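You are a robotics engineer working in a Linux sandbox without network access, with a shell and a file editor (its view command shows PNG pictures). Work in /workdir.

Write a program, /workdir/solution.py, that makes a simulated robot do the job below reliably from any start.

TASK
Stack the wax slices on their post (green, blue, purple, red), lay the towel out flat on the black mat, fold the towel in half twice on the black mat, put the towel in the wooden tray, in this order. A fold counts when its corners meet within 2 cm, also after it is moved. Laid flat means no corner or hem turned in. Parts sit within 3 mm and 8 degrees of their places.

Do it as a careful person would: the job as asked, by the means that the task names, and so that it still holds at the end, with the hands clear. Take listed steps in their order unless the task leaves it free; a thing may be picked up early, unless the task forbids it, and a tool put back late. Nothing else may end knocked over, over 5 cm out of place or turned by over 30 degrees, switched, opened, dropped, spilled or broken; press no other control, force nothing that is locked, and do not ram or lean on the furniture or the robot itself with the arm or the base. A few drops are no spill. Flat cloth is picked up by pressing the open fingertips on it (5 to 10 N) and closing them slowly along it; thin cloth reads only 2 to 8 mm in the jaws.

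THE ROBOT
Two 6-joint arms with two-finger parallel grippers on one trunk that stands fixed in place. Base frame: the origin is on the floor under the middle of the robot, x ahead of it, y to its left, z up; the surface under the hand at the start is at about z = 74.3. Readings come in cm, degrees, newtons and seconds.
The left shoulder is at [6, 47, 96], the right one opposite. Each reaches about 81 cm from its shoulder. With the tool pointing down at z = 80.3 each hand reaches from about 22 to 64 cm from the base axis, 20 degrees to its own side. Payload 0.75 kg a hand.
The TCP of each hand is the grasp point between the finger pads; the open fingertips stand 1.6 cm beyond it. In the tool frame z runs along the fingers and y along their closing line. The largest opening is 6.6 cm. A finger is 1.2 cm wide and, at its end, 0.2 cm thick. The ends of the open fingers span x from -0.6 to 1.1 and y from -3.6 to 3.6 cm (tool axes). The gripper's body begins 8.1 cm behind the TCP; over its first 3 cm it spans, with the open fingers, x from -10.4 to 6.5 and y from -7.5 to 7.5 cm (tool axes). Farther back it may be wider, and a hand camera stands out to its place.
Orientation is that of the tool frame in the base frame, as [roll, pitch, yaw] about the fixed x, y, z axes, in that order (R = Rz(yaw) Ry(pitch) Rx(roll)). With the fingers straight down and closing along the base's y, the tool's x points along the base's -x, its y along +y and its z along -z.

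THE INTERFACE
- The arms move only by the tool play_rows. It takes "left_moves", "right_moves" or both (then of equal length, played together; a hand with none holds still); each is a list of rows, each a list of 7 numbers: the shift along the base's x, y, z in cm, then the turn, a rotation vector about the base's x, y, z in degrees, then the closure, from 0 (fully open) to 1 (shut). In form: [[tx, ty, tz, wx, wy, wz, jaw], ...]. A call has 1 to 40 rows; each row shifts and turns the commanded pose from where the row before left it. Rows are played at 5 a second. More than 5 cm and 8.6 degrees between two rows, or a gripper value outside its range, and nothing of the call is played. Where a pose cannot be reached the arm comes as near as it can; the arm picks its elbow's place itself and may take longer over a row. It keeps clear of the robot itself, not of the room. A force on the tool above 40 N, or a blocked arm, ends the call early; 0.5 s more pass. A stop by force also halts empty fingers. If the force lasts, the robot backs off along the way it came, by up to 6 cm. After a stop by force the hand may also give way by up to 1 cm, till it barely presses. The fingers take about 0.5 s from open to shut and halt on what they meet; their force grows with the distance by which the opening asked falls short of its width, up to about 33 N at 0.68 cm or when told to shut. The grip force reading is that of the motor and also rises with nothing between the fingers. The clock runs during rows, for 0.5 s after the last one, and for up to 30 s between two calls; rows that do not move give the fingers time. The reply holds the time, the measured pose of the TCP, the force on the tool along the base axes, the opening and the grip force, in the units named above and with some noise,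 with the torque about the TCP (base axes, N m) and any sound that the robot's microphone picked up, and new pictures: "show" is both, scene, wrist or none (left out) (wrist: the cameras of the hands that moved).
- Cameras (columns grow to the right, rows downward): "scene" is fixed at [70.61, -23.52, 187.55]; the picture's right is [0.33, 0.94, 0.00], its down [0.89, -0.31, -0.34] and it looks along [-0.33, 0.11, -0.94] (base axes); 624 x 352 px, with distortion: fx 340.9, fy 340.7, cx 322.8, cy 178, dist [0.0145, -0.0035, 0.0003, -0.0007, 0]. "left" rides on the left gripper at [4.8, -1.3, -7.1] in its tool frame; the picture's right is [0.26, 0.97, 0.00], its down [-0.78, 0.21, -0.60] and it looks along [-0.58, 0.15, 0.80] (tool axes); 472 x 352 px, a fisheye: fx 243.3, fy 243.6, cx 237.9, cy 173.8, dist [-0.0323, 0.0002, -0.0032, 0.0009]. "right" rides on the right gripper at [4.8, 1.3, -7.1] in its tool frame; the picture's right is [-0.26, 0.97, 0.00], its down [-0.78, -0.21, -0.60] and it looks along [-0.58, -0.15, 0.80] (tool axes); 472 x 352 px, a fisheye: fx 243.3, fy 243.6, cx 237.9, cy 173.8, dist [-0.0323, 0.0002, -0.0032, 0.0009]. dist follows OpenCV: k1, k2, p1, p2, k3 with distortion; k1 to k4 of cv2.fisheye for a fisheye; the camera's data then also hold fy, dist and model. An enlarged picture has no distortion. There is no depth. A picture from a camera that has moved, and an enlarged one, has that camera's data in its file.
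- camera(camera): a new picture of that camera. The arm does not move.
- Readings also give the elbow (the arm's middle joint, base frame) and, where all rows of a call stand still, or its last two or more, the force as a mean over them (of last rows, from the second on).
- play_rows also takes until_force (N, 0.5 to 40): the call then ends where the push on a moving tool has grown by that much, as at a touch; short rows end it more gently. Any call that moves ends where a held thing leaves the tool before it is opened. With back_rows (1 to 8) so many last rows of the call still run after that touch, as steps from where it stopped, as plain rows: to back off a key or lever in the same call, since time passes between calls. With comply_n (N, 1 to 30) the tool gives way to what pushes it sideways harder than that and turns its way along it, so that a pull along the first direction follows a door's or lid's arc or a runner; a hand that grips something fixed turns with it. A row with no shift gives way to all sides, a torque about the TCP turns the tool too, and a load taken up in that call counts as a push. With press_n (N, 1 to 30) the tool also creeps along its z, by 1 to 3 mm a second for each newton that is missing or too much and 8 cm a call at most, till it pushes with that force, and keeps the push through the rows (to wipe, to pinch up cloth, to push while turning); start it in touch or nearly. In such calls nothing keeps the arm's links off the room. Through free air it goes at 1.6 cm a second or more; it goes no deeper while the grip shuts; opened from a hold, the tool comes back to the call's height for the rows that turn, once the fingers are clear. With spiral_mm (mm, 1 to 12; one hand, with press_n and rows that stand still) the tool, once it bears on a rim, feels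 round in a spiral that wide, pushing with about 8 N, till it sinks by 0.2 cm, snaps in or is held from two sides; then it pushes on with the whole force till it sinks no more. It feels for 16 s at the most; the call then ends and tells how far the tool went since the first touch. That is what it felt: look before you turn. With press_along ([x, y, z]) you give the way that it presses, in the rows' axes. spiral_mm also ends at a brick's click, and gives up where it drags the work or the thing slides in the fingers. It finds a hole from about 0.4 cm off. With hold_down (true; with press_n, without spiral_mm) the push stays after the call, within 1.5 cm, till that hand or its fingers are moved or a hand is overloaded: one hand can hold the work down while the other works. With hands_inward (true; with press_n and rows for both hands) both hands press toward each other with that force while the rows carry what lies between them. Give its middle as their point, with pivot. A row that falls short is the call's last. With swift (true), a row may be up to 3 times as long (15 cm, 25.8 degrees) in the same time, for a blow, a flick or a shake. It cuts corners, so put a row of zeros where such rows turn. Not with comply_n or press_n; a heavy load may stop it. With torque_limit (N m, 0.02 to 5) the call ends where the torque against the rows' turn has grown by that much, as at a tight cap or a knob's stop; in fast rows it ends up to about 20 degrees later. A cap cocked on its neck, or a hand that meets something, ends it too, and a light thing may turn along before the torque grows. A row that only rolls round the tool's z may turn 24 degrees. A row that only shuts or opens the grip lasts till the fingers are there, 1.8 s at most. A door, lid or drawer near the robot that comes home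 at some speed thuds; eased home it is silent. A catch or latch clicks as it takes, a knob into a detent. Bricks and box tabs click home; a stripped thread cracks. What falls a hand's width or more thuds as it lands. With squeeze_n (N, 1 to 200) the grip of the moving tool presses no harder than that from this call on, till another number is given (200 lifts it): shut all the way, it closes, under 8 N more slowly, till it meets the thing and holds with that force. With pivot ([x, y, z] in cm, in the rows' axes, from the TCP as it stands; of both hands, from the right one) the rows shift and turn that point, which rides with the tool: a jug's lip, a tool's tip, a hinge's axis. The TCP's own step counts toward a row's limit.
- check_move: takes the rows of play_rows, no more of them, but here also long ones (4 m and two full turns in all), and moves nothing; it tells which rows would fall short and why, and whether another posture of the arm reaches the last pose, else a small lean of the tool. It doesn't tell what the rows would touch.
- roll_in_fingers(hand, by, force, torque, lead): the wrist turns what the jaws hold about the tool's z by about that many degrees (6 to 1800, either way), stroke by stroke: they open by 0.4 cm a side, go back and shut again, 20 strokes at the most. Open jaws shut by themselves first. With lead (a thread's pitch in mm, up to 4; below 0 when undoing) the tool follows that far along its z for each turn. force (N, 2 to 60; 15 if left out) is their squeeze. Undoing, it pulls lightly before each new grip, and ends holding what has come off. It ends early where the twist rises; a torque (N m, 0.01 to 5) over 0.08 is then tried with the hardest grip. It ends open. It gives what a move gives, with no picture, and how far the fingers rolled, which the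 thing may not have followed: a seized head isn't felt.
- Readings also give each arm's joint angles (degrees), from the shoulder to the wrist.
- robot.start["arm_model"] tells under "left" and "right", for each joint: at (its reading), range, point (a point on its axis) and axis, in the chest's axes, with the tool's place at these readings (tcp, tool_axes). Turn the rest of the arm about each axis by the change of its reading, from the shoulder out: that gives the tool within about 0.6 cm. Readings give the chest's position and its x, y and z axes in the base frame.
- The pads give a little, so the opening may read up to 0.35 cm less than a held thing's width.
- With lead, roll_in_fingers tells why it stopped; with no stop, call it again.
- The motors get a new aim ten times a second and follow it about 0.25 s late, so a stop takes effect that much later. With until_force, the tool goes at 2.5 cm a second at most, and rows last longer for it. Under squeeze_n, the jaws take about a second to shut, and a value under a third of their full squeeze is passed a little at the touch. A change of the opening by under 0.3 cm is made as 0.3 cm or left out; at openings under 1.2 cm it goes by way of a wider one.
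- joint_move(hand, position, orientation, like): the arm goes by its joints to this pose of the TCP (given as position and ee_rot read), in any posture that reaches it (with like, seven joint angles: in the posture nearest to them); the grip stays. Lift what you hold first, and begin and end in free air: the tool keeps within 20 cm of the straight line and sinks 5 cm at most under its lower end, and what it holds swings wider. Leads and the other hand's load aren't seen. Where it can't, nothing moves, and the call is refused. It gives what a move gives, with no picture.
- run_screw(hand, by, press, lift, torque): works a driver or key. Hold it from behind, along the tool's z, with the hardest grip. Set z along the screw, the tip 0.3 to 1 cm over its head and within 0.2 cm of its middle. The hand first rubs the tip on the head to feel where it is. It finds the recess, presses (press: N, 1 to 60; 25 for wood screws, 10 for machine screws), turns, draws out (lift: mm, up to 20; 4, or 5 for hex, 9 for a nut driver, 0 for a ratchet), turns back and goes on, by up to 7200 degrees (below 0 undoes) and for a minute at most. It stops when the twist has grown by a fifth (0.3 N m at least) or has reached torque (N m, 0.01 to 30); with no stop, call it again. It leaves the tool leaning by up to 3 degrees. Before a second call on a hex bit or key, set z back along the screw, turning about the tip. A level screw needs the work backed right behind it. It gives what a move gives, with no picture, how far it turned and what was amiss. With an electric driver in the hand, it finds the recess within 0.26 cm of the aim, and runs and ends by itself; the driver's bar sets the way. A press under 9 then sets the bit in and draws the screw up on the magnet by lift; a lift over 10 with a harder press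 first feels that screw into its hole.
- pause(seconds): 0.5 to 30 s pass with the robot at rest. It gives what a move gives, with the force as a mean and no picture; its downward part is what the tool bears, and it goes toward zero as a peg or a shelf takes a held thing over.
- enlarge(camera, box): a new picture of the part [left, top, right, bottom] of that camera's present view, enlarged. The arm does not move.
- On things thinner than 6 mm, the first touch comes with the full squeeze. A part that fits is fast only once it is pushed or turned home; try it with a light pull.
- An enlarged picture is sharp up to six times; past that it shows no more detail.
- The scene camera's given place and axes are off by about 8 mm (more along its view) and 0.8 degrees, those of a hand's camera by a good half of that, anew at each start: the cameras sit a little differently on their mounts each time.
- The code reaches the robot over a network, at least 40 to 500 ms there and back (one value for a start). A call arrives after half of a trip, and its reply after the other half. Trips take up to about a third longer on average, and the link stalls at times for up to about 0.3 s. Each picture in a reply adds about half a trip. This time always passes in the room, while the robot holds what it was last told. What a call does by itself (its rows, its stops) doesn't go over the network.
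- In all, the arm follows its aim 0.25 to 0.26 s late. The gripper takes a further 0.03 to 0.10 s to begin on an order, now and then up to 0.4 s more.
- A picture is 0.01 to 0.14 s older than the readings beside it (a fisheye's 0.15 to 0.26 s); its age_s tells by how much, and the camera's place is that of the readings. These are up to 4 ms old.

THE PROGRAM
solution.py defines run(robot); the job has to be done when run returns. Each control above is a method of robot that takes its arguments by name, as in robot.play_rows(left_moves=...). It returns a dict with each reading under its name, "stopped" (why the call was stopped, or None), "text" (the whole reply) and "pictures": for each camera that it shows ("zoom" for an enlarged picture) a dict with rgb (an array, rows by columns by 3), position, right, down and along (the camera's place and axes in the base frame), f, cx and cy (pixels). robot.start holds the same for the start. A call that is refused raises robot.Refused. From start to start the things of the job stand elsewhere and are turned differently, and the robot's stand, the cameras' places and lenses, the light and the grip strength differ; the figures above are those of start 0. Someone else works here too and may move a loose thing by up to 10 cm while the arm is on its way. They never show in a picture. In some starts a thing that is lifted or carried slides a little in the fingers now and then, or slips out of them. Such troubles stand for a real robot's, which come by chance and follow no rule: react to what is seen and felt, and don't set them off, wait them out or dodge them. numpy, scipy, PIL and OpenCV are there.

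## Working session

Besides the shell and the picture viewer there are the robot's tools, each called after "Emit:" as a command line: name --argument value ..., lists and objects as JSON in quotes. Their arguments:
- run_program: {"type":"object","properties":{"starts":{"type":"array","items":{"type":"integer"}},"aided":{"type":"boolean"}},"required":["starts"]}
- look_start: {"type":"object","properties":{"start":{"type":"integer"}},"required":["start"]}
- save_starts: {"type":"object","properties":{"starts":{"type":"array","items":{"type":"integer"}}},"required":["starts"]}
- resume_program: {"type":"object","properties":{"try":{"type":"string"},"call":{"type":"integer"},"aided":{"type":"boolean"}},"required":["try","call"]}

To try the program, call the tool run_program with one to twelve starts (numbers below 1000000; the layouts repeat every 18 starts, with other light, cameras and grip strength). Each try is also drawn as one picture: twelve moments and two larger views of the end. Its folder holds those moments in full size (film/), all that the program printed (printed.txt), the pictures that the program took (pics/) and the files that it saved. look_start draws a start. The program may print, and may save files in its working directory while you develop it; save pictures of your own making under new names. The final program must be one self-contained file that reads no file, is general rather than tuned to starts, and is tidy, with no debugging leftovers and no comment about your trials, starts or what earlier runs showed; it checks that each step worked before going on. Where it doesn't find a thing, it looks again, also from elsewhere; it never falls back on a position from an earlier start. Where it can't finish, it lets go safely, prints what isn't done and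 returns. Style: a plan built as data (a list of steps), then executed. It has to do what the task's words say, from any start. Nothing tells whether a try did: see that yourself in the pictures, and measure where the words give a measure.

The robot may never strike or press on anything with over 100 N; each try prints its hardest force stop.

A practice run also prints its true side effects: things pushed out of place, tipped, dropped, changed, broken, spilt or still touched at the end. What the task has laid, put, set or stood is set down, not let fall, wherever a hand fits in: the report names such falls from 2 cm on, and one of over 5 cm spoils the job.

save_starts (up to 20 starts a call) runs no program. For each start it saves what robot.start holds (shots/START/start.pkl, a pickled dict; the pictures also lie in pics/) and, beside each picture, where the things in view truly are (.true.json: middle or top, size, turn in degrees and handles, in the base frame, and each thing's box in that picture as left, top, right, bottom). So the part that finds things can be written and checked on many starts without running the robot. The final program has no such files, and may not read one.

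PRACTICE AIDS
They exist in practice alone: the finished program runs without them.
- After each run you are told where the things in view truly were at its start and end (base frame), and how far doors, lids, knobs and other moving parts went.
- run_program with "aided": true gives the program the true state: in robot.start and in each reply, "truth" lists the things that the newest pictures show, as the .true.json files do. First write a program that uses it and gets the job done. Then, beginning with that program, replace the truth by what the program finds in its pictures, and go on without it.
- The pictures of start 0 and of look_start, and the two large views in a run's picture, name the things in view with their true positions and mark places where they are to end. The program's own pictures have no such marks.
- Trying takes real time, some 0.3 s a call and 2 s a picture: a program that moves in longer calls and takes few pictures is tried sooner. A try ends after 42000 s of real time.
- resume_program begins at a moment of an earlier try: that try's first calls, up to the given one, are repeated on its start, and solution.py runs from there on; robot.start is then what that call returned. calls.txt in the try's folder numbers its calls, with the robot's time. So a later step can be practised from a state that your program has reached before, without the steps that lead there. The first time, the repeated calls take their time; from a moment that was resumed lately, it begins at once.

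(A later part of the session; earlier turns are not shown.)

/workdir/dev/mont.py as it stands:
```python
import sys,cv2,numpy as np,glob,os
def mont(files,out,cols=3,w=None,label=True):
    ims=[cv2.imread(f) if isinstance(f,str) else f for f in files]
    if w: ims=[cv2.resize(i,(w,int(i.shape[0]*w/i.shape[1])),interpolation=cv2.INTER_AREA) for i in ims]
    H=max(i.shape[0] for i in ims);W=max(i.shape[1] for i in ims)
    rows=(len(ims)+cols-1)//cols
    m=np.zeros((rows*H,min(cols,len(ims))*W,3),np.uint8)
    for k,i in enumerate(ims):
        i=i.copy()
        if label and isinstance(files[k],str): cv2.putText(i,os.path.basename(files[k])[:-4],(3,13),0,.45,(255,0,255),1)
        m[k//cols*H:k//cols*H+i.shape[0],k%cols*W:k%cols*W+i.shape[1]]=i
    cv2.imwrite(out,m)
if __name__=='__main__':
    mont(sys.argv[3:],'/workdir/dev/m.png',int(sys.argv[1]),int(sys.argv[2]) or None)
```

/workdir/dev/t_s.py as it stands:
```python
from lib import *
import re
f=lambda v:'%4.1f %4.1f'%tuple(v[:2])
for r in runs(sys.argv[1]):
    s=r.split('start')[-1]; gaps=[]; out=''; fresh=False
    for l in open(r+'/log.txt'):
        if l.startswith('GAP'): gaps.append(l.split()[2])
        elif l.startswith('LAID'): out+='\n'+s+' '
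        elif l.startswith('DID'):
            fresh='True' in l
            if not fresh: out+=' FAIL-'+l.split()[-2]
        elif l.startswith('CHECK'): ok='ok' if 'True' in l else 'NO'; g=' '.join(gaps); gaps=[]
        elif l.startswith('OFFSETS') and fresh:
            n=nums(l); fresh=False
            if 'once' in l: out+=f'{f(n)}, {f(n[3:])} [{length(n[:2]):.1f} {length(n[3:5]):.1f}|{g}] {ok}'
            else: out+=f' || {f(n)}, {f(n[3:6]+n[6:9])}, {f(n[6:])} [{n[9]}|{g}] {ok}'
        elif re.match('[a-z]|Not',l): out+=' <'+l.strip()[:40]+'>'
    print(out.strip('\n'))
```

```bash
cd /workdir; cat src/b_arms.py src/c_calib.py
```

```text
# ---------------------------------------------------------------- arms

FULL_OPENING = 6.6
FINGERTIPS = np.array([0.3, 0.0, 1.6])      # the middle between the fingertips, in the tool frame
HAND_BOXES = np.array([[[-1.2, -3.5, -4.0], [1.2, 3.5, 0.0]],          # from FINGERTIPS, in the tool frame
                       [[-2.8, -5.5, -9.7], [2.8, 5.5, -4.0]],
                       [[-10.7, -7.5, -15.0], [6.5, 7.5, -8.7]]])
MAX_ROWS = 40
SPARE_REACH = 1.5


def tool_axes(facing, lean=0.0):
    """Fingers down, closing square to the bearing `facing`, their tips swung toward it by `lean`."""
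    return turn(UP * facing) @ turn([0, -lean, 0]) @ np.diag([-1.0, 1.0, -1.0])


class Pose:
    """Place of the middle between the fingertips, axes of the tool and opening of the jaws."""

    def __init__(self, place, axes, opening):
        self.place, self.axes, self.opening = np.array(place, float), axes, opening

    @property
    def tcp(self):
        return self.place - self.axes @ FINGERTIPS

    @property
    def facing(self):
        return bearing(self.axes[:, 1]) - 90

    def but(self, place=None, axes=None, opening=None, shift=(0, 0, 0)):
        return Pose((self.place if place is None else np.array(place, float)) + shift,
                    self.axes if axes is None else axes,
                    self.opening if opening is None else opening)

    def moved(self, change):
        return self.but(shift=change[:3], axes=turn(change[3:]) @ self.axes)

    def tipped(self, toward, angle):
        """The pose with the fingers swung toward a level direction."""
        return self.but(axes=turn(angle * np.cross(at_height(toward, 0), UP)) @ self.axes)

    def backed(self, distance):
        return self.but(shift=-distance * self.axes[:, 2])

    def clearance(self, points):
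        """The least distance from the hand to any of the points."""
        local, boxes = ((points - self.place) @ self.axes)[:, None], HAND_BOXES.copy()
        boxes[0, :, 1] *= max(self.opening, 4) / FULL_OPENING
        return np.maximum(boxes[:, 0] - local, local - boxes[:, 1]).max(-1).min()

    def change_from(self, other):
        return np.r_[self.place - other.place, turn_vector(self.axes @ other.axes.T)]


class Arm:
    """One arm: its build, the errors of its readings, and what it was last told."""

    def __init__(self, name, start):
        self.name, self.side = name, 1 if name == "left" else -1
        model = start["arm_model"][name]
        points = np.array(model["point"], float)
        self.shoulder = points[1] + start["chest position"]
        self.upper, self.fore = length(points[3] - points[1]), length(points[5] - points[3])
        self.tool = length(model["tcp"] - points[5])
        self.joint_errors, self.camera_error = np.zeros(6), np.zeros(3)
        self.update(start)
        camera = View(start["pictures"][name])
        self.camera_place = (camera.position - self.reading.place) @ self.reading.axes
        self.camera_axes = self.reading.axes.T @ camera.axes
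        self.command = self.reading.but(opening=FULL_OPENING)

    def update(self, reply):
        axes = Rotation.from_euler("xyz", reply[self.name + "_ee_rot"], degrees=True).as_matrix()
        self.reading = Pose(reply[self.name + "_position"] + axes @ FINGERTIPS, axes,
                            reply[self.name + "_opening"])
        self.force = np.array(reply[self.name + "_wrist_force"], float)

    @property
    def pose(self):
        """Where the fingertips are."""
        return self.to_true(self.reading)

    @property
    def aim(self):
        """Where the fingertips were told to be."""
        return self.to_true(self.command)

    def take_up_lag(self):
        """Counts further moves from where the hand has really got to."""
        self.command = self.reading.but(opening=self.command.opening)

    def to_true(self, pose):
        return pose.moved(self.jacobian(pose) @ self.joint_errors)

    def to_reading(self, pose):
        guess = pose.moved(-self.jacobian(pose) @ self.joint_errors)
        return pose.moved(-self.jacobian(guess) @ self.joint_errors)

    def outward(self, place):
        """Bearing from the shoulder to a place."""
        return bearing(np.asarray(place[:2]) - self.shoulder[:2])

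    def swing(self, pose):
        """How far the hand is turned about the vertical against the arm."""
        return wrap(pose.facing - self.outward(pose.place))

    def wrist(self, pose):
        return pose.tcp - self.tool * pose.axes[:, 2]

    def elbow(self, wrist):
        reach = wrist - self.shoulder
        spread = (self.upper ** 2 + reach @ reach - self.fore ** 2) / (2 * self.upper * length(reach))
        rise = math.asin(unit(reach)[2]) + math.acos(min(spread, 1))
        return self.shoulder + self.upper * (math.cos(rise) * unit(at_height(reach, 0)) + math.sin(rise) * UP)

    def spare_reach(self, pose):
        """How much farther from the shoulder the wrist could go at its height."""
        reach = self.wrist(pose) - self.shoulder
        lowest = math.radians(10)
        if reach[2] > (self.upper + self.fore) * math.sin(lowest):
            limit = math.sqrt(max((self.upper + self.fore) ** 2 - reach[2] ** 2, 0))
        else:
            drop = self.upper * math.sin(lowest) - reach[2]
            limit = self.upper * math.cos(lowest) + math.sqrt(max(self.fore ** 2 - drop ** 2, 0))
        return limit - length(reach[:2])

    def strain(self, pose, spare=SPARE_REACH):
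        """Zero for an easy pose; grows toward a stretched arm, a straight wrist and the last joint's ends."""
        pose = pose.moved(-self.jacobian(pose) @ self.joint_errors)
        wrist, (_, closing, along) = self.wrist(pose), pose.axes.T
        forearm = unit(wrist - self.elbow(wrist))
        hinge = np.cross(forearm, along)
        bend = bearing([forearm @ along, length(hinge)])
        droop = math.degrees(math.asin(np.clip(hinge @ unit(np.cross(UP, forearm)), -1, 1)))
        roll = self.swing(pose) + wrap(bearing([hinge @ closing, np.cross(closing, hinge) @ along]) - self.swing(pose))
        return (max(spare - self.spare_reach(pose), 0) + max(17 - bend, 4 - droop, 0) / 4
                + max(abs(roll) - 160, abs(self.swing(pose)) - 160, 0) / 8)

    def reaching(self, place, opening, facing=None, lean=0.0, most=90.0, spare=2.5):
        """The pose at a place whose lean is the nearest to `lean` that the arm takes with ease."""
        facing = self.outward(place) if facing is None else facing
        leans = sorted(np.arange(0, max(most, lean) + 1, 2.0), key=lambda angle: abs(angle - lean))
        return self.easiest((Pose(place, tool_axes(facing, angle), opening) for angle in leans), spare)

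    def within_reach(self, pose, spare):
        """The pose, tipped from or toward the shoulder as far as it takes to reach it."""
        out = heading(self.outward(pose.place))
        return self.easiest((pose.tipped(out, angle) for angle in sorted(range(-40, 41, 2), key=abs)), spare)

    def easiest(self, poses, spare):
        """The first of the poses that is no strain, else the one that is the least."""
        strains = {}
        for pose in poses:
            strains[pose] = self.strain(pose, spare)
            if strains[pose] == 0:
                break
        return min(strains, key=strains.get)

    def viewing(self, point, distance, swing=0.0, lean=0):
        """A pose in which the hand's camera has a point at that distance in the free part of its picture."""
        sight = self.camera_place + distance * unit([-0.22, 0, 1])
        turns = (tool_axes(self.outward(point) + swing, angle)
                 for angle in sorted(range(0, 70, 2), key=lambda angle: abs(angle - lean)))
        return self.easiest((Pose(point - axes @ sight, axes, FULL_OPENING) for axes in turns), 3.0)

    def jacobian(self, pose):
        """Shift (cm) and turn (degrees) of the fingertips for one degree of each joint."""
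        wrist = self.wrist(pose)
        elbow = self.elbow(wrist)
        across, forearm, along = unit(np.cross(UP, wrist - self.shoulder)), unit(wrist - elbow), pose.axes[:, 2]
        axes = np.array([UP, across, across, forearm, unit(np.cross(forearm, along) + 0.05 * across), along])
        points = np.array([self.shoulder, self.shoulder, elbow, wrist, wrist, wrist])
        return np.vstack([np.radians(np.cross(axes, pose.place - points)).T, axes.T])

    def reading_at(self, view):
        """The reading of the fingertips that belongs to an uncorrected picture of the hand's camera."""
        axes = view.axes @ self.camera_axes.T
        return Pose(view.position - axes @ self.camera_place, axes, self.reading.opening)

    def camera_at(self, view, pose):
        """A picture with its camera put where it is when the fingertips have the given pose."""
        view = copy.copy(view)
        view.position = pose.place + pose.axes @ (self.camera_place + self.camera_error)
        view.axes = pose.axes @ self.camera_axes
        return view


class Leg:
    """A straight move between two poses that turns the wrist the way its range allows."""

    def __init__(self, arm, start, end):
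        self.start, self.end = start, end
        self.spin = UP * (arm.swing(end) - arm.swing(start) + arm.outward(end.place) - arm.outward(start.place))
        self.tip = turn_vector(turn(-self.spin) @ end.axes @ start.axes.T)

    def rows(self, step, spin):
        return max(math.ceil(max(length(self.end.place - self.start.place) / step,
                                 length(self.spin + self.tip) / spin) - 0.01), 1)

    def at(self, part):
        return self.end.but(shift=(part - 1) * (self.end.place - self.start.place),
                            axes=turn(part * self.spin) @ turn(part * self.tip) @ self.start.axes)


def cut_into_rows(paths, step, spin, spare):
    """The arms' paths, brought within reach, in steps of at most so many centimetres and degrees."""
    tracks = {arm: [arm.aim] for arm in paths}
    for goals in zip(*paths.values()):
        legs = [Leg(arm, tracks[arm][-1], arm.within_reach(goal, spare)) for arm, goal in zip(paths, goals)]
        count = max(leg.rows(step, spin) for leg in legs)
        for track, leg in zip(tracks.values(), legs):
            track += [leg.at(row / count) for row in range(1, count + 1)]
    return {arm: track[1:] for arm, track in tracks.items()}


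def fell_short(reply):
    """The number of the row at which a move ended out of reach, or 0."""
    found = re.search(r"out of reach.*?row (\d+)", reply["text"])
    return int(found[1]) if found else 0


class Rig:
    """The robot: plays waypoints as rows and takes pictures with corrected cameras."""

    def __init__(self, robot):
        self.robot = robot
        self.arms = self.left, self.right = Arm("left", robot.start), Arm("right", robot.start)
        self.lenses = {name: View(picture) for name, picture in robot.start["pictures"].items()}
        self.scene_error = np.zeros(6)
        self.mat = self.post = self.tub_rim = self.tray = self.towel = None
        self.obstacles = {}
        self.bunches, self.covered, self.layings = {}, {}, 0

    def follow(self, paths, step=4.0, spin=7.5, **options):
        """Moves arms through equally long lists of poses; returns why it stopped early, or None."""
        spare = SPARE_REACH
        paths = cut_into_rows(paths, step, spin, spare)
        while any(paths.values()):
            paths = cut_into_rows(paths, 4.7, 8.0, spare)
            reply = self.play({arm: [arm.to_reading(pose) for pose in path[:MAX_ROWS]]
                               for arm, path in paths.items()}, **options)
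            short_row = fell_short(reply)
            spare += 1.5 * bool(short_row)
            if reply["stopped"] or spare > 5:
                return reply["stopped"] or "out of reach"
            paths = {arm: path[short_row:] or path[-1:] if short_row else path[MAX_ROWS:]
                     for arm, path in paths.items()}
        return None

    def other(self, arm):
        return self.arms[arm is self.left]

    def clearance(self, pose, *more_obstacles):
        return min(map(pose.clearance, (*self.obstacles.values(), *more_obstacles)), default=math.inf)

    def easiest(self, arm, poses, *more_obstacles):
        """The first of the poses that is no strain and has room, else the one that comes nearest to that."""
        flaws = {}
        for pose in poses:
            room = min(self.clearance(pose.backed(distance), *more_obstacles) for distance in (0, 5))
            flaws[pose] = arm.strain(pose) + max(1.5 - room, 0)
            if flaws[pose] == 0:
                break
        return min(flaws, key=flaws.get)

    def go(self, arm, *poses, **options):
        return self.follow({arm: poses}, **options)

    def play(self, commands, **options):
        rows = {}
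        for arm, poses in commands.items():
            rows[arm.name + "_moves"] = [
                [*map(float, b.tcp - a.tcp), *map(float, b.change_from(a)[3:]),
                 float(np.clip(1 - b.opening / FULL_OPENING, 0, 1))]
                for a, b in zip([arm.command, *poses], poses)]
        reply = self.robot.play_rows(**rows, **options)
        self.reply = reply
        stopped = reply["stopped"] or fell_short(reply)
        for arm in self.arms:
            arm.update(reply)
        for arm, poses in commands.items():
            arm.command = arm.reading.but(opening=poses[-1].opening) if stopped else poses[-1]
        return reply

    def look(self, arm=None, at=None):
        """A picture of an arm's camera or the scene camera, enlarged round the points `at` if given."""
        name = arm.name if arm else "scene"
        if at is None:
            view = View(self.robot.camera(camera=name)["pictures"][name])
        else:
            lens = self.lenses[name]
            lens = arm.camera_at(lens, arm.pose) if arm else lens.moved(self.scene_error)
            pixels, size = lens.project(np.reshape(at, (-1, 3))), np.array(lens.rgb.shape[1::-1])
            low = np.clip(pixels.min(0), 0, size - 40)
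            box = [*map(int, low), *map(int, np.clip(pixels.max(0), low + 40, size))]
            view = View(self.robot.enlarge(camera=name, box=box)["pictures"]["zoom"])
        if arm is None:
            return view.moved(self.scene_error)
        arm.reading = arm.reading_at(view)
        return arm.camera_at(view, arm.pose)


# ---------------------------------------------------------------- the mat and the calibration on it

MAT_TOP = 74.3
TABLE_TOP = 74.0
MAT_SIZE = (44.0, 45.0)
TOUCH = 0.3         # how much higher than the surface the fingertips read when they stand on it
FINGER_APEXES = np.array([[0.5, -3.35, 0.0], [0.5, 3.35, 0.0]])     # from FINGERTIPS, jaws open


class Failure(Exception):
    """A step cannot be finished."""


def brightness(rgb):
    return rgb.astype(np.float32).mean(-1)


def find_mat(view):
    """The dark rectangle of the mat's size that has bright table along all its edges, or None."""
    cell, band = 0.5, 1.5
    top = TopView(view, (0, -70), (110, 70), MAT_TOP, cell)
    shade = np.log(brightness(top.rgb) + 10)
    grid = np.stack(np.meshgrid(*[np.arange(-70, 71) * cell] * 2, indexing="ij"), -1)
    best, mat = 0.25, None
    for yaw in range(-42, 45, 3):
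        shape = Rectangle((0, 0), MAT_SIZE, yaw)
        away, local = shape.outside(grid), shape.local(grid) / MAT_SIZE
        contrasts = []
        for normal in ([1, 0], [-1, 0], [0, 1], [0, -1]):
            edge = (local @ normal >= np.abs(local).max(-1)) & (np.abs(away) < band)
            outer, inner = edge & (away > 0), edge & (away <= 0)
            kernel = np.float32(outer / outer.sum() - inner / inner.sum())
            contrasts.append(np.minimum(cv2.filter2D(shade, -1, kernel), 0.8))
        score = (np.mean(contrasts, 0) + np.sort(contrasts, 0)[1]) / 2
        if score.max() > best:
            best, mat = score.max(), Rectangle(top.xy.reshape(-1, 2)[score.argmax()], MAT_SIZE, yaw)
    return mat


def align_with_mat(view, mat, reaches, doubt):
    """The change of a camera's pose that lays the mat's edges onto its picture, or None."""
    grey = brightness(view.rgb)
    spots = np.linspace(0.03, 0.97, 60)[:, None]
    ends = list(zip(mat.corners, np.roll(mat.corners, -1, 0)))
    points = np.array([at_height(p, MAT_TOP) for a, b in ends for p in a + spots * (b - a)])
    along = np.repeat([at_height(unit(b - a), 0) for a, b in ends], len(spots), 0)
    inside = [[at_height(mat.point((x, y)), MAT_TOP) for x in range(-15, 16, 2)] for y in range(-15, 16, 2)]
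    black = max(np.percentile(sample(grey, view.project(inside)), 75), 5)
    change = np.zeros(6)
    for reach in reaches:
        now = view.moved(change)
        pixels = now.project(points)
        normal = (now.project(points + 0.1 * along) - pixels)[:, ::-1] * [-1, 1]
        normal /= np.maximum(np.linalg.norm(normal, axis=1, keepdims=True), 1e-9)
        steps = np.arange(-reach, reach + 0.1, 0.25)

        def shade(offset):
            return sample(grey, pixels[:, None] + (steps + offset)[:, None] * normal[:, None]) / black

        is_edge = (np.abs(shade(-2.5) - 1) < 0.35) & (np.abs(shade(-6) - 1) < 0.35) & (shade(2.5) > 1.45)
        rise = (shade(0.75) - shade(-0.75)) * is_edge
        good = rise.max(1) > 0.15
        found = (pixels + steps[rise.argmax(1), None] * normal)[good]

        def misfit(x):
            return np.r_[((view.moved(x).project(points[good]) - found) * normal[good]).sum(1),
                         0.4 * x / np.repeat(doubt, 3)]

        change = least_squares(misfit, change, loss="cauchy", f_scale=max(reach / 10, 0.4)).x
    fitting = np.flatnonzero(good)[np.abs(misfit(change)[:-6]) < 0.7]
    return change if np.sort(np.bincount(fitting // len(spots), minlength=4))[1] >= 12 else None


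def camera_error_from_fingers(view, pose):
    """How far a hand's camera sits off its given place, from the open fingertips seen against the mat."""
    apexes = pose.place + FINGER_APEXES @ pose.axes.T
    grey = cv2.GaussianBlur(brightness(view.rgb), (0, 0), 0.8)
    window = np.stack(np.meshgrid(np.arange(-40, 40, 0.25), np.arange(-45, 55, 0.25)), -1)
    found = []
    for pixel in view.project(apexes):
        patch = sample(grey, pixel + window)
        blobs, _ = ndimage.label(patch < 0.72 * np.median(patch[:160]))
        from_below = np.bincount(blobs[-20:].ravel(), minlength=2)[1:]
        finger = (pixel + window)[blobs == from_below.argmax() + 1]
        if from_below.max() == 0:
            return None
        found.append(finger[finger[:, 1] <= finger[:, 1].min() + 0.5].mean(0) - [0, 1])
    fit = least_squares(lambda x: (view.project(apexes - pose.axes @ x) - found).ravel(), np.zeros(3))
    return fit.x if np.abs(fit.fun).max() < 1.5 and length(fit.x) < 2.2 else None


def fit_joint_errors(mat, sightings):
    """Sets the arms' joint errors from (arm, reading, pose seen) triples; returns the mat as they see it."""
    arms = list(dict.fromkeys(arm for arm, _, _ in sightings))

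    def misfit(x):
        shift, spin, errors = at_height(x, 0), x[2] * UP, x[3:].reshape(-1, 6)
        rows = [x[:3] / [1.5, 1.5, 0.7], (errors / [1.0, 0.7, 1.0, 3.0, 2.0, 2.5]).ravel()]
        for arm, reading, seen in sightings:
            lever = seen.place - at_height(mat.middle, 0)
            error = seen.change_from(reading) + np.r_[shift + np.cross(np.radians(spin), lever), spin]
            rows.append((arm.jacobian(reading) @ errors[arms.index(arm)] - error) / np.repeat([0.3, 0.6], 3))
        return np.concatenate(rows)

    x = least_squares(misfit, np.zeros(3 + 6 * len(arms)), loss="soft_l1", f_scale=2.0).x
    for arm, errors in zip(arms, x[3:].reshape(-1, 6)):
        arm.joint_errors = errors
    return Rectangle(mat.middle + x[:2], MAT_SIZE, mat.yaw + x[2])


def rest_pose(arm):
    """Beside the table's near edge, out of the scene camera's way."""
    return arm.reaching(arm.shoulder + ([23, 14, 4] if arm.side > 0 else [21, 5, 2]), FULL_OPENING)


def park(rig, arms=None):
    """Takes the hands up and out of the scene camera's way; their jaws stay as they are."""
    rig.follow({arm: [arm.aim.but(place=at_height(arm.aim.place, max(arm.aim.place[2], 89))),
                      rest_pose(arm).but(opening=arm.aim.opening)]
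                for arm in arms or rig.arms if length(arm.aim.place - rest_pose(arm).place) > 2}, step=4.5)


def hover(rig, poses, height=8.0):
    """Brings the hands to rest over their poses, coming from above; tells whether they got there."""
    stopped = rig.follow({arm: [pose.backed(height).but(shift=lift * UP) for lift in (5, 0, 0)]
                          for arm, pose in poses.items()}, step=4.5)
    for arm in poses:
        arm.take_up_lag()
    return not stopped


def calibrate(rig):
    """Finds the mat, and on it the errors of the cameras and the joints."""
    rig.follow({arm: [rest_pose(arm)] for arm in rig.arms})
    scene = rig.look()
    mat = find_mat(scene)
    if mat is None:
        raise Failure("the black mat is not to be seen")
    sightings = []
    for arm in rig.arms:
        out = heading(arm.outward(mat.middle))
        shots = []
        for back, height, lean, swing in ((12, 25, 0, 0), (9, 20, 20, 15), (17, 15, 0, -10), (19, 24, 0, 10)):
            place = at_height(mat.middle - back * out, MAT_TOP + height)
            paths = {other: [rest_pose(other)] for other in rig.arms}
            paths[arm] = [arm.reaching(place, FULL_OPENING, bearing(out) + swing, lean)]
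            rig.follow({a: [p[0].but(shift=2 * UP), p[0], p[0], p[0]] for a, p in paths.items()})
            shots.append((rig.look(arm), arm.reading))
        errors = [e for e in (camera_error_from_fingers(*shot) for shot in shots) if e is not None]
        if errors:
            arm.camera_error = np.median(errors, 0)
        for view, reading in shots:
            view = arm.camera_at(view, reading)
            change = align_with_mat(view, mat, (40, 25, 12, 5, 3), (1.5, 6.0))
            if change is not None:
                view = view.moved(change)
                seen = arm.reading_at(view)
                sightings.append((arm, reading, seen.but(shift=-seen.axes @ arm.camera_error)))
    rig.mat = fit_joint_errors(mat, sightings)
    change = align_with_mat(scene, rig.mat, (12, 5, 3), (0.7, 0.5))
    if change is not None:
        rig.scene_error = change
    return len({arm for arm, _, _ in sightings}) == 2
```

```bash
cd /workdir; cat src/d_tips.py src/d_outline.py; cd dev; python3 t_s.py 19
```

```text
# ---------------------------------------------------------------- measuring how well corners meet

PEEPS = ((11, 0), (6.5, -2.5), (6.5, 2.5), (2.5, 4), (2.5, -4), (-1, 0))    # steps of the camera, in the tool frame


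def wedge_scores(top, inward):
    """For each cell, how clearly two edges start there that have lit cloth between them."""
    shade = np.log(np.maximum(top.rgb @ np.float32([0.5, 0.5, -0.8]), 0) + 12)
    slope = np.stack([ndimage.gaussian_filter(shade, 1.0, order) for order in ((1, 0), (0, 1))], -1)
    steep = np.linalg.norm(slope, axis=-1) + 1e-6
    crest = np.minimum(steep / ndimage.maximum_filter(steep, 3) / 0.9, 1) ** 2
    on_cloth = ndimage.maximum_filter(yellowness(top.rgb), 5) > 0.36
    weight = steep ** 2 / (steep ** 2 + 0.025 ** 2) * crest * on_cloth * ndimage.minimum_filter(top.seen, 9)
    reach = round(0.5 / top.cell)

    def edge(angle, side):
        along, inside = (heading(bearing(inward) + side * (angle - back)) for back in (0, 90))
        ray = np.zeros((2 * reach + 1,) * 2, np.float32)
        np.add.at(ray, tuple(np.round(reach + np.outer(along, np.linspace(2, reach, 40))).astype(int)), 1 / 40)
        fitting = np.float32(weight * np.maximum(slope @ inside / steep, 0) ** 12)
        return cv2.filter2D(fitting, -1, ray - 0.5 * ray[::-1, ::-1])

    left, right = ({angle: edge(angle, side) for angle in range(-10, 111, 8)} for side in (1, -1))
    return np.max([np.minimum(left[a], right[b]) for a in left for b in right if 40 < a + b < 135], 0)


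def rays_to_wedges(view, spot, inward):
    """The camera's place, and directions and scores of all that looks like a layer's corner near a spot."""
    top = TopView(view, spot - 4.5, spot + 4.5, CLOTH_TOP + 0.6, 0.04)
    scores = wedge_scores(top, inward)
    peaks = (scores >= min(0.35, scores.max())) & (scores == ndimage.maximum_filter(scores, 9))
    best = np.argsort(-scores[peaks])[:16]
    return view.position, view.rays(top.pixels[peaks][best]), scores[peaks][best]


def crossings(sightings):
    """The places at which rays from several pictures meet; each ray is used once."""
    places = []
    for (p, first, _), (q, second, _) in itertools.combinations(sightings, 2):
        for a, b in itertools.product(first, second):
            s, t = np.linalg.lstsq(np.column_stack([a, -b]), q - p, rcond=None)[0]
            places.append((p + s * a + q + t * b) / 2)
    places = np.reshape([place for place in places if MAT_TOP - 1.8 < place[2] < MAT_TOP + 5.7], (-1, 3))
    votes = [scores * np.exp(-(np.linalg.norm(np.cross((places - p)[:, None], rays), axis=-1) / 0.17) ** 2)
             for p, rays, scores in sightings]
    found = []
    while (support := sum(vote.max(1) for vote in votes)).max(initial=0) > 2.4:
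        best = support.argmax()
        found.append(places[best, :2])
        for vote in votes:
            vote[:, vote[best].argmax()] *= vote[best].max() < 0.1
    return found


class Bunch:
    """Corners of the towel that lie on one another: their places, and the outline and its tip there."""

    def __init__(self, view, spot, inward):
        self.outline = towel_in(view, spot - 13, spot + 13, CLOTH_TOP + 0.3, 0.1)
        if self.outline is None:
            raise Failure("the corners of the towel are not to be seen")
        self.inward, self.tip = inward, min(self.outline.points, key=lambda point: point @ inward)
        self.places = [self.tip]

    @property
    def middle(self):
        return (np.min(self.places, 0) + np.max(self.places, 0)) / 2

    @property
    def gap(self):
        return max(length(a - b) for a in self.places for b in self.places)

    def add_covered(self, earlier):
        """Adds those of the corners seen earlier that now lie hidden under the others."""
        self.places += [place for place in earlier if (place - self.tip) @ self.inward > 0
                        and min(length(place - seen) for seen in self.places) > 0.6]


def look_at_corners(rig, spots):
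    """For each arm and its (spot, inward), the bunch of corners there, from close pictures taken at several places."""
    def go_over(shift):
        rig.follow({arm: [pose.but(shift=pose.axes[:, :2] @ shift)] * 3 for arm, pose in poses.items()}, step=4.5)

    def over(arm, spot, inward):
        return arm.viewing(at_height(spot + inward, CLOTH_TOP), 22, bearing(inward) - arm.outward(spot))

    poses = {arm: over(arm, *spots[arm]) for arm in spots}
    go_over((3, 0))
    bunches = {arm: Bunch(rig.look(arm), *spots[arm]) for arm in spots}
    poses = {arm: over(arm, bunch.tip, bunch.inward) for arm, bunch in bunches.items()}
    sightings = {arm: [] for arm in spots}
    for peep in PEEPS:
        go_over(peep)
        for arm, bunch in bunches.items():
            spot = bunch.tip + bunch.inward
            view = rig.look(arm, at=box_round(at_height(spot, CLOTH_TOP), 3, 1.5))
            sightings[arm].append(rays_to_wedges(view, spot, bunch.inward))
    for arm, bunch in bunches.items():
        bunch.places = crossings(sightings[arm]) or bunch.places
        print("BUNCH", arm.name, bunch.tip, bunch.inward, np.round(bunch.places, 2).tolist())
    park(rig, list(spots))
    return bunches


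# ---------------------------------------------------------------- seeing the towel and the tray

TOWEL_LENGTH, TOWEL_WIDTH = 36.0, 28.0
CLOTH_TOP, HEAP_TOP, TUB_RIM = MAT_TOP + 0.4, MAT_TOP + 2.2, TABLE_TOP + 5
TRAY_FLOOR, TRAY_RIM, TRAY_SIZE = 74.5, 76.4, (25.2, 21.2)


def yellowness(rgb):
    """About 0.5 on the towel, 0.3 on wood and 0 on what is grey."""
    red, green, blue = cv2.split(cv2.GaussianBlur(rgb.astype(np.float32), (0, 0), 0.8))
    return (np.minimum(red, green) - blue) / (np.maximum(red, green) + 4)


def largest_outline(top, mask, side=4.8):
    """The outline, as base x and y, of the largest patch of a top view's mask, or None."""
    mask = cv2.morphologyEx(np.uint8(mask), cv2.MORPH_OPEN, np.ones((3, 3), np.uint8))
    contours, _ = cv2.findContours(mask, cv2.RETR_EXTERNAL, cv2.CHAIN_APPROX_NONE)
    contour = max(contours, key=cv2.contourArea, default=None)
    if contour is None or cv2.contourArea(contour) * top.cell ** 2 < 15:
        return None
    return Outline(top.low + top.cell * contour[:, 0, ::-1], side)


def fit_line(points):
    """Middle, direction and scatter of points along a line."""
    middle = points.mean(0)
    _, spread, (along, _) = np.linalg.svd(points - middle, full_matrices=False)
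    return middle, along * math.copysign(1, along @ (points[-1] - points[0])), spread[1] / len(points) ** 0.5


class Corner:
    """A tip of an outline; neatness is near 1 where it is sharp and square, with straight sides."""

    def __init__(self, sides):
        self.place = sides[0][0]
        lines = [fit_line(side[4:]) for side in sides]
        self.edges = [along for _, along, _ in lines]
        self.inward = unit(sum(self.edges))
        self.angle = math.degrees(math.acos(np.clip(self.edges[0] @ self.edges[1], -1, 1)))
        self.neatness, self.square = 0.0, False
        if 50 < self.angle < 130:
            reach = np.linalg.solve(np.column_stack(self.edges) * [1, -1], lines[1][0] - lines[0][0])
            meeting = lines[0][0] + reach[0] * self.edges[0]
            blunt = np.linalg.norm(np.vstack(sides) - meeting, axis=1).min()
            self.neatness = math.exp(-((self.angle - 87) / 18) ** 2 - (blunt / 0.9) ** 2
                                     - (max(scatter for _, _, scatter in lines) / 0.22) ** 2)
            self.square = blunt < 0.9 and abs(self.angle - 88) < 22
            if blunt < 0.6:
                self.place = meeting


class Outline:
    """A closed outline on a level plane, with its tips and the smallest rectangle round it."""

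    STEP = 0.15

    def __init__(self, points, side):
        points = ndimage.gaussian_filter1d(points, 1.0, axis=0, mode="wrap")
        run = np.r_[0, np.cumsum(np.linalg.norm(np.diff(points, axis=0), axis=1))]
        self.points = np.column_stack([np.interp(np.arange(0, run[-1], self.STEP), run, c) for c in points.T])
        self.area = cv2.contourArea(np.float32(self.points))
        middle, size, yaw = cv2.minAreaRect(np.float32(self.points))
        self.box = Rectangle(middle, sorted(size)[::-1], wrap(yaw + 90 * (size[1] > size[0]), 180))
        ahead, behind = (np.roll(self.points, n, 0) - self.points for n in (-14, 14))
        bend = wrap(np.degrees(np.arctan2(*ahead.T) - np.arctan2(*-behind.T)))
        bend *= np.sign(bend.sum())
        tips = np.flatnonzero((bend > 30) & (bend == ndimage.maximum_filter1d(bend, 31, mode="wrap")))
        steps = np.arange(round(side / self.STEP))
        self.corners = [Corner([self.points.take(i + way * steps, 0, mode="wrap") for way in (-1, 1)]) for i in tips]

    def depth(self, point):
        """How far a point lies inside the outline."""
        return cv2.pointPolygonTest(np.float32(self.points), tuple(map(float, point)), True)

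    def corner_like(self, tip, inward, within):
        """The place of the nearest corner to `tip` that points the same way, or None."""
        places = [c.place for c in self.corners if length(c.place - tip) < within and c.inward @ inward > 0.75]
        return min(places, key=lambda place: length(place - tip), default=None)

    def edge_like(self, spot, inward, within):
        """Where a line through `spot` enters the outline, or None if that is not near the spot."""
        along, across = ((self.points - spot) @ [[inward[0], -inward[1]], [inward[1], inward[0]]]).T
        depths = along[(np.abs(across) < 0.6) & (np.abs(along) < within)]
        return spot + np.percentile(depths, 25) * inward if depths.size else None


def towel_in(view, low, high, z, cell=0.15, side=4.8):
    top = TopView(view, low, high, z, cell)
    return largest_outline(top, (sample(yellowness(view.rgb), top.pixels) > 0.385) & (top.rgb[..., 0] > 70), side)


def find_tray(view, area):
    """The rim of the tray whose middle is within a rectangle, or None; parts of it may be hidden."""
    cell = 0.3
    top = TopView(view, area.corners.min(0) - 18, area.corners.max(0) + 18, TRAY_RIM, cell)
    shade, light = sample(yellowness(view.rgb), top.pixels), brightness(top.rgb)
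    wood = np.float32((shade > 0.22) & (light > 60) & ~ndimage.binary_dilation(shade > 0.385, iterations=2))
    table = np.float32((shade < 0.15) & (light > 0.75 * np.percentile(light, 90)))
    grid = np.stack(np.meshgrid(*[np.arange(-64, 65) * cell] * 2, indexing="ij"), -1)
    best, tray = 0.1, None
    for size, yaw in itertools.product((TRAY_SIZE, TRAY_SIZE[::-1]), np.arange(-45, 45, 1.5)):
        away = Rectangle((0, 0), size, yaw).outside(grid)
        inner, outer = (np.float32(band / band.sum()) for band in ((-2 < away) & (away <= 0), (0 < away) & (away < 2)))
        score = (cv2.filter2D(wood - table, -1, inner) - cv2.filter2D(wood, -1, outer)) * (area.outside(top.xy) < 0)
        if score.max() > best:
            best, tray = score.max(), Rectangle(top.xy.reshape(-1, 2)[score.argmax()], size, yaw)
    return tray
12 -2.8 -0.4, -1.1  1.0 [2.8 1.5|2.93 1.47] NO
12 -1.0 -0.3, -1.2  1.1 [1.0 1.6|0.65 1.65] ok FAIL-again || -1.1 -1.6, -0.4 -0.4,  0.6 -1.8 [1.9|1.96] NO
12  0.0 -0.5,  0.5  1.0 [0.5 1.1|0.99 1.19] ok ||  0.5 -1.0,  0.9  0.9, -0.3 -1.3 [2.5|2.62] NO
12 -3.2  0.4, -2.3  1.6 [3.2 2.8|3.0 2.9] NO
12 -0.4 -0.4,  0.2  1.1 [0.6 1.1|0.57 1.14] ok ||  0.0 -0.6,  0.4  0.9, -0.2 -1.0 [2.0|2.05] NO
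12  <Not done: lay the towel out flat, fold t>
13  0.4 -0.1, -0.9  1.8 [0.4 2.0|1.04 2.06] NO
13 -1.3  0.2, -0.6  1.6 [1.3 1.7|1.43 1.97] ok || -1.3 -0.1, -0.8 -0.4, -0.3 -0.6 [1.3|1.52] ok || -0.6  0.7, -0.2  0.4, -0.5 -0.6 [1.3|1.33] ok
13 -0.5 -0.8,  0.2  2.0 [0.9 2.0|0.98 2.02] NO
13 -0.8  0.0, -0.7  1.2 [0.8 1.4|0.0 1.43] ok || -0.7 -0.2, -0.6  0.3,  0.1 -0.5 [1.1|1.12] ok <Not done: lay the towel out flat, fold t>
14 -0.1 -0.2, -0.2  1.4 [0.2 1.4|0.0 1.35] ok ||  0.3  0.2,  0.6  1.4,  0.2  0.0 [1.5|1.3] ok ||  0.5  0.2,  1.1  1.2,  0.1 -0.5 [2.0|1.64] ok
14  0.2  0.8,  0.1  1.8 [0.8 1.8|0.0 2.04] NO
14 -0.6 -0.5, -0.4  1.1 [0.8 1.2|0.0 1.3] ok || -0.2 -0.7,  0.7  1.4,  1.2  0.4 [2.3|1.58] ok || -0.2 -0.5,  0.8  2.0,  0.6  0.9 [2.7|2.79] NO
14 -1.2  1.6, -1.0  3.1 [2.0 3.3|1.1 3.2] NO
14  <Not done: lay the towel out flat, fold t>
15 -0.3 -0.1, -0.3  1.3 [0.3 1.3|0.82 1.64] ok ||  0.2 -0.4, -0.4  0.3, -0.3 -0.7 [1.0|1.05] ok ||  0.4 -0.1,  0.1  1.0, -0.1 -0.8 [1.8|1.86] ok
15 -2.0 -0.1, -0.6  1.8 [2.0 1.9|4.1 1.9] NO
15 -0.6 -0.3, -0.5  0.9 [0.7 1.0|0.7 1.07] ok || -0.4 -0.5,  0.3  1.4, -0.2 -0.3 [2.0|2.05] NO
15 -0.3 -0.3,  0.2  1.7 [0.4 1.7|0.49 1.77] ok FAIL-again || -0.2 -0.2, -1.0 -0.6, -1.3 -0.8 [1.5|1.46] ok ||  0.0 -0.1, -0.8 -1.1, -1.9 -2.0 [2.8|2.67] NO
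15  <Not done: lay the towel out flat, fold t>
16  1.0 -0.1, -0.5  1.0 [1.0 1.1|1.33 1.11] ok ||  1.1 -0.1,  0.3  0.4,  0.7 -0.4 [1.1|] NO
16 -0.4 -0.3, -0.3  1.0 [0.5 1.0|0.69 1.01] ok || -0.3 -0.2, -1.0 -2.0, -6.0 -10.5 [12.1|] NO
16 -1.0 -0.2, -0.9  1.2 [1.0 1.5|2.53 1.5] NO
16 -0.1 -0.2, -0.6  0.9 [0.2 1.1|0.7 1.16] ok ||  0.1 -0.4, -0.6 -0.5,  0.2 -0.9 [0.9|1.01] ok ||  0.4  0.3, -0.1  0.6,  0.2 -0.2 [0.9|0.94] ok
16 -1.6 -1.4, -1.0  0.9 [2.1 1.3|2.25 1.35] NO
16  <Not done: lay the towel out flat, fold t>
17 -0.9  0.6, -0.6  1.4 [1.1 1.5|1.11 1.51] ok || -1.0  0.0, -0.7 -1.2,  0.1 -1.8 [2.1|2.09] NO FAIL-flat
17 -0.1  0.1, -0.1  1.0 [0.1 1.0|1.32 1.1] ok ||  0.1  0.2,  0.0 -1.6,  0.7 -1.6 [1.9|1.95] NO
17  <Not done: lay the towel out flat, fold t>
18  0.0 -0.1, -1.1  1.4 [0.1 1.8|0.11 1.77] ok FAIL-again ||  0.5 -0.1, -0.1 -0.5,  0.9 -0.9 [1.3|1.42] ok ||  0.3  0.0, -0.2  0.0, -0.1 -0.8 [0.9|0.85] ok
18 -1.5  0.5, -0.7  1.3 [1.6 1.5|1.74 1.55] ok || -1.5  0.3, -0.8 -0.1, -0.6 -1.0 [1.6|1.75] ok || -1.2  0.8, -0.9 -0.1, -0.8 -0.7 [1.6|1.03] ok
18  0.4  0.0, -0.6  1.3 [0.4 1.4|0.46 1.54] ok FAIL-again ||  0.2 -1.8,  0.8  0.3,  0.8 -1.8 [2.2|2.19] NO
18  <Not done: lay the towel out flat, fold t>
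19 -1.7 -0.9, -2.6  0.9 [1.9 2.8|3.9 2.87] NO
19 -0.2  0.8,  0.2  1.5 [0.8 1.5|1.64 1.64] ok || -0.4  0.5,  0.4  0.4,  0.3 -0.7 [1.4|1.78] ok || -0.6  0.5,  0.2  0.8, -0.7 -0.1 [1.3|1.35] ok
19 -0.1  1.9, -0.8  2.7 [1.9 2.8|1.46 2.88] NO
19  0.8 -0.2, -0.3  1.9 [0.8 1.9|1.48 1.82] ok ||  0.9  0.0,  1.1 -0.2,  1.0  0.1 [1.1|1.56] ok ||  1.0  0.0,  1.2  0.3,  0.7  0.2 [1.2|0.75] ok
19  <Not done: lay the towel out flat, fold t>
20  0.0 -0.3,  0.2  0.9 [0.3 0.9|0.33 0.95] ok ||  0.6 -1.2,  0.6  0.1,  0.1 -1.7 [1.9|1.93] NO
20 -1.2 -1.2, -0.4  1.1 [1.7 1.2|1.64 1.14] ok || -1.2 -1.0, -0.1  0.2,  0.7 -0.9 [1.9|2.99] NO
20 -0.4 -0.4, -0.4  1.4 [0.6 1.5|1.34 1.38] ok || -0.3 -1.3, -0.5 -0.9,  0.0 -2.4 [2.4|2.58] NO
20  <Not done: lay the towel out flat, fold t>
21  0.0 -0.2, -0.8  1.1 [0.2 1.4|0.21 1.36] ok ||  0.1  0.1, -0.3  1.3,  0.1  0.8 [1.3|1.55] ok ||  0.3  0.5, -0.1  1.8,  0.0  1.1 [1.8|1.83] ok
21 -0.9  0.2, -0.1  2.0 [0.9 2.0|0.0 2.07] NO
21  0.0 -0.4, -1.2  1.1 [0.4 1.6|0.41 1.63] ok ||  0.4 -0.9, -0.2  0.3,  0.2 -1.0 [1.4|1.44] ok ||  0.6 -0.5, -0.1  0.6,  0.1 -1.0 [1.6|1.64] ok
21 -0.2 -0.9,  0.1  1.3 [0.9 1.3|0.98 1.41] ok ||  0.1 -1.0,  0.5  0.4, -0.1 -1.9 [2.4|2.45] NO
21  <Not done: lay the towel out flat, fold t>
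28  0.1 -0.7, -0.6  1.1 [0.7 1.3|0.84 1.32] ok ||  0.3 -0.8, -0.3 -0.3,  0.4 -1.4 [1.5|1.59] ok ||  0.4 -0.5,  0.0 -0.3,  0.1 -1.6 [1.6|1.54] ok
28 -1.1 -1.1, -0.1  1.2 [1.6 1.2|1.57 1.22] ok || -1.1 -0.4, -0.9 -0.2, -0.1 -1.5 [1.5|1.64] ok || -0.9 -0.5, -0.7 -0.2, -0.6 -2.1 [2.2|1.92] ok
28 -1.7 -0.9, -0.7  0.8 [1.9 1.1|2.02 1.05] NO
28 -0.9 -1.3, -0.2  2.1 [1.6 2.1|1.69 2.14] NO
28  <Not done: lay the towel out flat, fold t>
29  0.6  0.1,  0.2  1.5 [0.6 1.5|0.71 1.48] ok ||  0.7 -0.7,  0.8  1.0,  0.1 -0.8 [1.9|1.84] NO
29  FAIL-once
29  FAIL-once
29  FAIL-once
29  FAIL-once
29  FAIL-once
29  FAIL-once
29  FAIL-once
29  FAIL-once
29  FAIL-once
29  FAIL-once
29  FAIL-once
29  FAIL-once
29  FAIL-once
29  FAIL-once
29  FAIL-once
29  <Not done: fold the towel once, fold the >
```

```bash
cd /workdir/runs/019_start29; grep -n "STEP fold the towel once" log.txt | head -4; n=$(grep -n "STEP fold the towel once" log.txt | sed -n 2p | cut -d: -f1); sed -n "$((n-6)),$((n+20))p" log.txt | cut -c1-260; cd ..; grep -n "passed its limit" 019_*/log.txt | cut -c1-220
```

```text
233:STEP fold the towel once
634:STEP fold the towel once
643:STEP fold the towel once
652:STEP fold the towel once
DID lay the towel out flat True
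  #361 view 103 scene [[68.8, 12.8, 74.6], [41.1, 14.7, 74.6], [40.6, -20.6, 74.6], [67.2, -22.1, 75.3]] 0.99 75.3
FLAT? [36.33 29.06] 88 964 [(41.1, -20.5, True), (68.0, -21.5, True), (69.7, 13.4, True), (41.7, 15.2, True)]
CHECK lay the towel out flat True
ABCD 1 0 3 2
LAID [[41.1, 14.7, 74.6], [68.8, 12.8, 74.6], [67.2, -22.1, 75.3], [40.6, -20.6, 74.6]] 0.99
STEP fold the towel once
DID fold the towel once False
  #362 t=657.0 rt=3385 l n=2 at [29.94 62.78 99.54] f=32 l=3 err [ 0.94  1.77 -0.45  0.43  2.54  0.76] F [ 0.8 -1.  -3.6] op 6.58 gf 0.0  
  #362 t=657.0 rt=3385 r n=2 at [ 28.25 -43.74  98.75] f=12 l=1 err [ 1.23 -1.7   0.77 -1.17 -0.74 -1.45] F [3.3 2.4 2.3] op 6.58 gf 0.0  
  #363 view 104 scene [[68.8, 12.8, 74.6], [41.1, 14.7, 74.6], [40.6, -20.6, 74.6], [67.2, -22.1, 75.3]] 0.99 75.3
FLAT? [36.34 29.06] 88 964 [(41.1, -20.5, True), (68.0, -21.5, True), (69.7, 13.4, True), (41.7, 15.3, True)]
CHECK lay the towel out flat True
ABCD 1 0 3 2
LAID [[41.1, 14.7, 74.6], [68.8, 12.8, 74.6], [67.2, -22.1, 75.3], [40.6, -20.6, 74.6]] 0.99
STEP fold the towel once
DID fold the towel once False
  #364 t=658.5 rt=3388 l n=2 at [29.96 62.78 99.59] f=32 l=2 err [ 0.96  1.77 -0.4   0.49  2.45  0.76] F [-0.3 -1.3 -3.8] op 6.58 gf 0.0  
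  #364 t=658.5 rt=3388 r n=2 at [ 28.23 -43.75  98.74] f=12 l=1 err [ 1.2  -1.71  0.76 -1.19 -0.65 -1.45] F [2.7 2.3 1.2] op 6.58 gf 0.0  
  #365 view 105 scene [[68.8, 12.8, 74.6], [41.1, 14.7, 74.6], [40.6, -20.6, 74.6], [67.2, -22.1, 75.3]] 0.99 75.3
FLAT? [36.34 29.07] 88 964 [(41.1, -20.5, True), (68.4, -21.9, True), (69.7, 13.4, True), (41.6, 15.2, True)]
CHECK lay the towel out flat True
ABCD 1 0 3 2
LAID [[41.1, 14.7, 74.6], [68.8, 12.8, 74.6], [67.2, -22.1, 75.3], [40.6, -20.6, 74.6]] 0.99
STEP fold the towel once
DID fold the towel once False
  #366 t=660.1 rt=3391 l n=2 at [29.97 62.8  99.62] f=32 l=2 err [ 0.97  1.79 -0.37  0.49  2.45  0.76] F [ 1.1 -0.2 -3.5] op 6.58 gf 0.2  
019_start12/log.txt:662:  #379 t=574.0 rt=2689 r n=7 at [ 32.22 -19.41  74.69] f=-228 l=8 err [-0.83 -1.08  0.6  -1.08  1.12  0.08] F [0.3 0.9 6. ] op 0.23 gf 33.0 {'press_n': 10, 'press_along': [0, 0, -1], 'squeeze_n': 
019_start17/log.txt:126:  #71 t=139.5 rt=734 l n=7 at [31.92  7.03 74.88] f=-133 l=4 err [-0.69  0.23  0.71  0.58  0.13 -0.03] F [ 3.5 -4.7  2.4] op 0.23 gf 27.1 {'press_n': 8, 'press_along': [0, 0, -1], 'squeeze_n': 30}
019_start17/log.txt:127:  #71 t=139.5 rt=734 r n=7 at [ 31.77 -25.29  74.78] f=-229 l=4 err [-1.01 -0.7   0.62 -1.12  0.96 -0.46] F [-0.1  1.2  6.6] op 0.27 gf 27.4 {'press_n': 8, 'press_along': [0, 0, -1], 'squeeze_n': 
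019_start18/log.txt:834:  #507 t=945.4 rt=4347 r n=7 at [ 55.73 -25.95  74.69] f=-183 l=17 err [ 0.41 -2.32  0.6  -0.27  0.15 -1.34] F [2.6 1.4 0.9] op 2.77 gf 0.1 {'press_n': 10, 'press_along': [0, 0, -1], 'squeeze_n': 
019_start28/log.txt:667:  #413 t=704.4 rt=3303 l n=7 at [34.42 11.2  74.57] f=30 l=8 err [-1.15  2.26  0.49  2.09  1.15 -1.33] F [1.1 1.2 6.1] op 2.95 gf 22.9 {'press_n': 10, 'press_along': [0, 0, -1], 'squeeze_n': 30} [
```

```bash
cd /workdir/dev; cat lib.py dbg.py keys.py
```

```text
import glob,pickle,sys,os
for _f in sorted(glob.glob('/workdir/src/*.py')): exec(compile(open(_f).read(),_f,'exec'))
from mont import mont
np.set_printoptions(precision=2,suppress=True,linewidth=170)
def records(run,kind):
    out=[]
    with open(run+'/rec.pkl','rb') as f:
        while True:
            try: r=pickle.load(f)
            except Exception: break
            if r['kind']!=kind: continue
            if kind=='view':
                v=View.__new__(View); v.__dict__=r['view']; v.rgb=np.ascontiguousarray(cv2.imdecode(v.rgb,1)[...,::-1]); r['view']=v
                if r['pose']: r['pose']=Pose(**r['pose'])
            out.append(r)
    return out
def runs(n): return sorted(glob.glob(f'/workdir/runs/{int(n):03d}_*'),key=lambda s:int(''.join(c for c in s.split('start')[-1].split('_')[0] if c.isdigit()) or 0))
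def tag(img,text):
    img=np.ascontiguousarray(img[...,::-1]); cv2.putText(img,text,(3,20),0,.7,(255,0,255),2); return img
def rig_of(run):
    import types,re
    with open(run+'/state.pkl','rb') as f:
        start=pickle.load(f)
        while True:
            try: s=pickle.load(f)
            except Exception: break
    rig=Rig(types.SimpleNamespace(start=start)); rig.scene_error=s['scene_error']; rig.tub_rim=np.array([[200.,200,79]])
    for a in rig.arms: a.__dict__.update(s['arms'][a.name]); a.command=Pose(**a.command)
    rig.mat=Rectangle(s['mat'][0],MAT_SIZE,s['mat'][1])
    m=re.search(r'^TRAY .*',open(run+'/log.txt').read(),re.M)
    if m:
        n=nums(m[0]); rig.tray=Rectangle(n[:2],n[2:4],n[4]); rig.obstacles['tray']=rig.tray.border(TRAY_RIM)
    return rig
def nums(s):
    import re
    return np.array([float(x) for x in re.findall(r'-?\d+\.\d*',s)])


import time, builtins, pickle
np.set_printoptions(precision=2, suppress=True, linewidth=200)
_log=open('log.txt','w'); _t0=time.time(); _rec=open('rec.pkl','wb'); _n=[0]; TRUTH={}
def print(*a,**k):
    builtins.print(*a,**k,file=_log,flush=True)
class Spy:
    def __init__(s,robot): s._r=robot; s.start=robot.start; s.Refused=robot.Refused; s.calls=0; s.note(robot.start)
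    def note(s,r):
        rings=[o for o in r.get('truth') or [] if 'slice' in o['name']]
        if rings: TRUTH['rings']=rings
        for o in r.get('truth') or []: TRUTH[o['name']]=o
    def __getattr__(s,name):
        def call(**k):
            r=getattr(s._r,name)(**k); s.calls+=1; s.note(r); return r
        return call
_play=Rig.play
def play(self,commands,**o):
    before={a.name:(a.command.__dict__,a.reading.__dict__) for a in commands}
    s=_play(self,commands,**o); r=self.reply
    extra=[l for l in r['text'].split('\n') if not l.startswith(('left_','right_','chest','time_s','left joints','right joints','stops so far'))]
    for a,p in commands.items():
        print(f"  #{self.robot.calls} t={r['time_s']} rt={time.time()-_t0:.0f} {a.name[0]} n={len(p)} at {a.pose.place} f={a.pose.facing:.0f} l={math.degrees(math.acos(min(1,-a.pose.axes[2,2]))):.0f} err {a.reading.change_from(p[-1])} F {a.force} op {a.reading.opening} gf {r[a.name+'_gripper_force']}",o or '',extra or '')
        pickle.dump(dict(kind='move',arm=a.name,before=before[a.name],cmds=[q.__dict__ for q in p],read=a.reading.__dict__,opts=o,stopped=s['stopped'],force=a.force,q=r[a.name+'_joint angles']),_rec)
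    save_state(self)
    return s
_st=open('state.pkl','wb')
def save_state(rig):
    if not _st.tell():
        s=dict(rig.robot.start); s['pictures']={k:dict(p,rgb=np.zeros(np.shape(p['rgb']),np.uint8)) for k,p in s['pictures'].items()}; pickle.dump(s,_st)
    m=getattr(rig,'mat',None)
    pickle.dump(dict(call=rig.robot.calls,scene_error=rig.scene_error,mat=m and (m.middle,m.yaw),extra=getattr(rig,'extra',None),
        arms={a.name:dict(joint_errors=a.joint_errors,camera_error=a.camera_error,command=a.command.__dict__) for a in rig.arms}),_st); _st.flush()
Rig.play=play
_look=Rig.look
def look(self,arm=None,at=None):
    v=_look(self,arm,at); _n[0]+=1
    d=dict(v.__dict__); d['rgb']=cv2.imencode('.png',v.rgb[...,::-1])[1]
    t=TRUTH.get('towel',{})
    print(f"  #{self.robot.calls} view {_n[0]}",arm.name if arm else 'scene',t.get('own_corners',''),t.get('lies_open',''),t.get('top_z',''))
    import inspect
    pickle.dump(dict(kind='view',n=_n[0],arm=arm and arm.name,view=d,pose=arm and arm.pose.__dict__,truth=copy.deepcopy(TRUTH),by=[f.function for f in inspect.stack(0)[1:4]]),_rec); _rec.flush()
    return v
Rig.look=look

KEYS={3: [72.68, 6.81, 186.36], 8: [53.11, -9.88, 191.68], 5: [70.25, -8.72, 191.34], 17: [66.33, 10.28, 190.46], 9: [47.03, -22.7, 194.85], 2: [61.46, 19.45, 192.19], 11: [63.34, -16.46, 193.34], 13: [29.78, -3.14, 195.43], 6: [9.45, 20.78, 186.25], 14: [75.6, -10.71, 186.87], 7: [43.03, -17.59, 199.75], 0: [70.61, -23.52, 187.55], 10: [60.6, -12.03, 190.9], 15: [76.7, -10.87, 189.35], 12: [51.52, -3.46, 190.41], 16: [72.47, -18.41, 185.35], 4: [67.86, -2.03, 191.82], 1: [52.81, -13.32, 194.13]}
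def which(view):
    return min(KEYS,key=lambda k:length(view.position-KEYS[k]))
```

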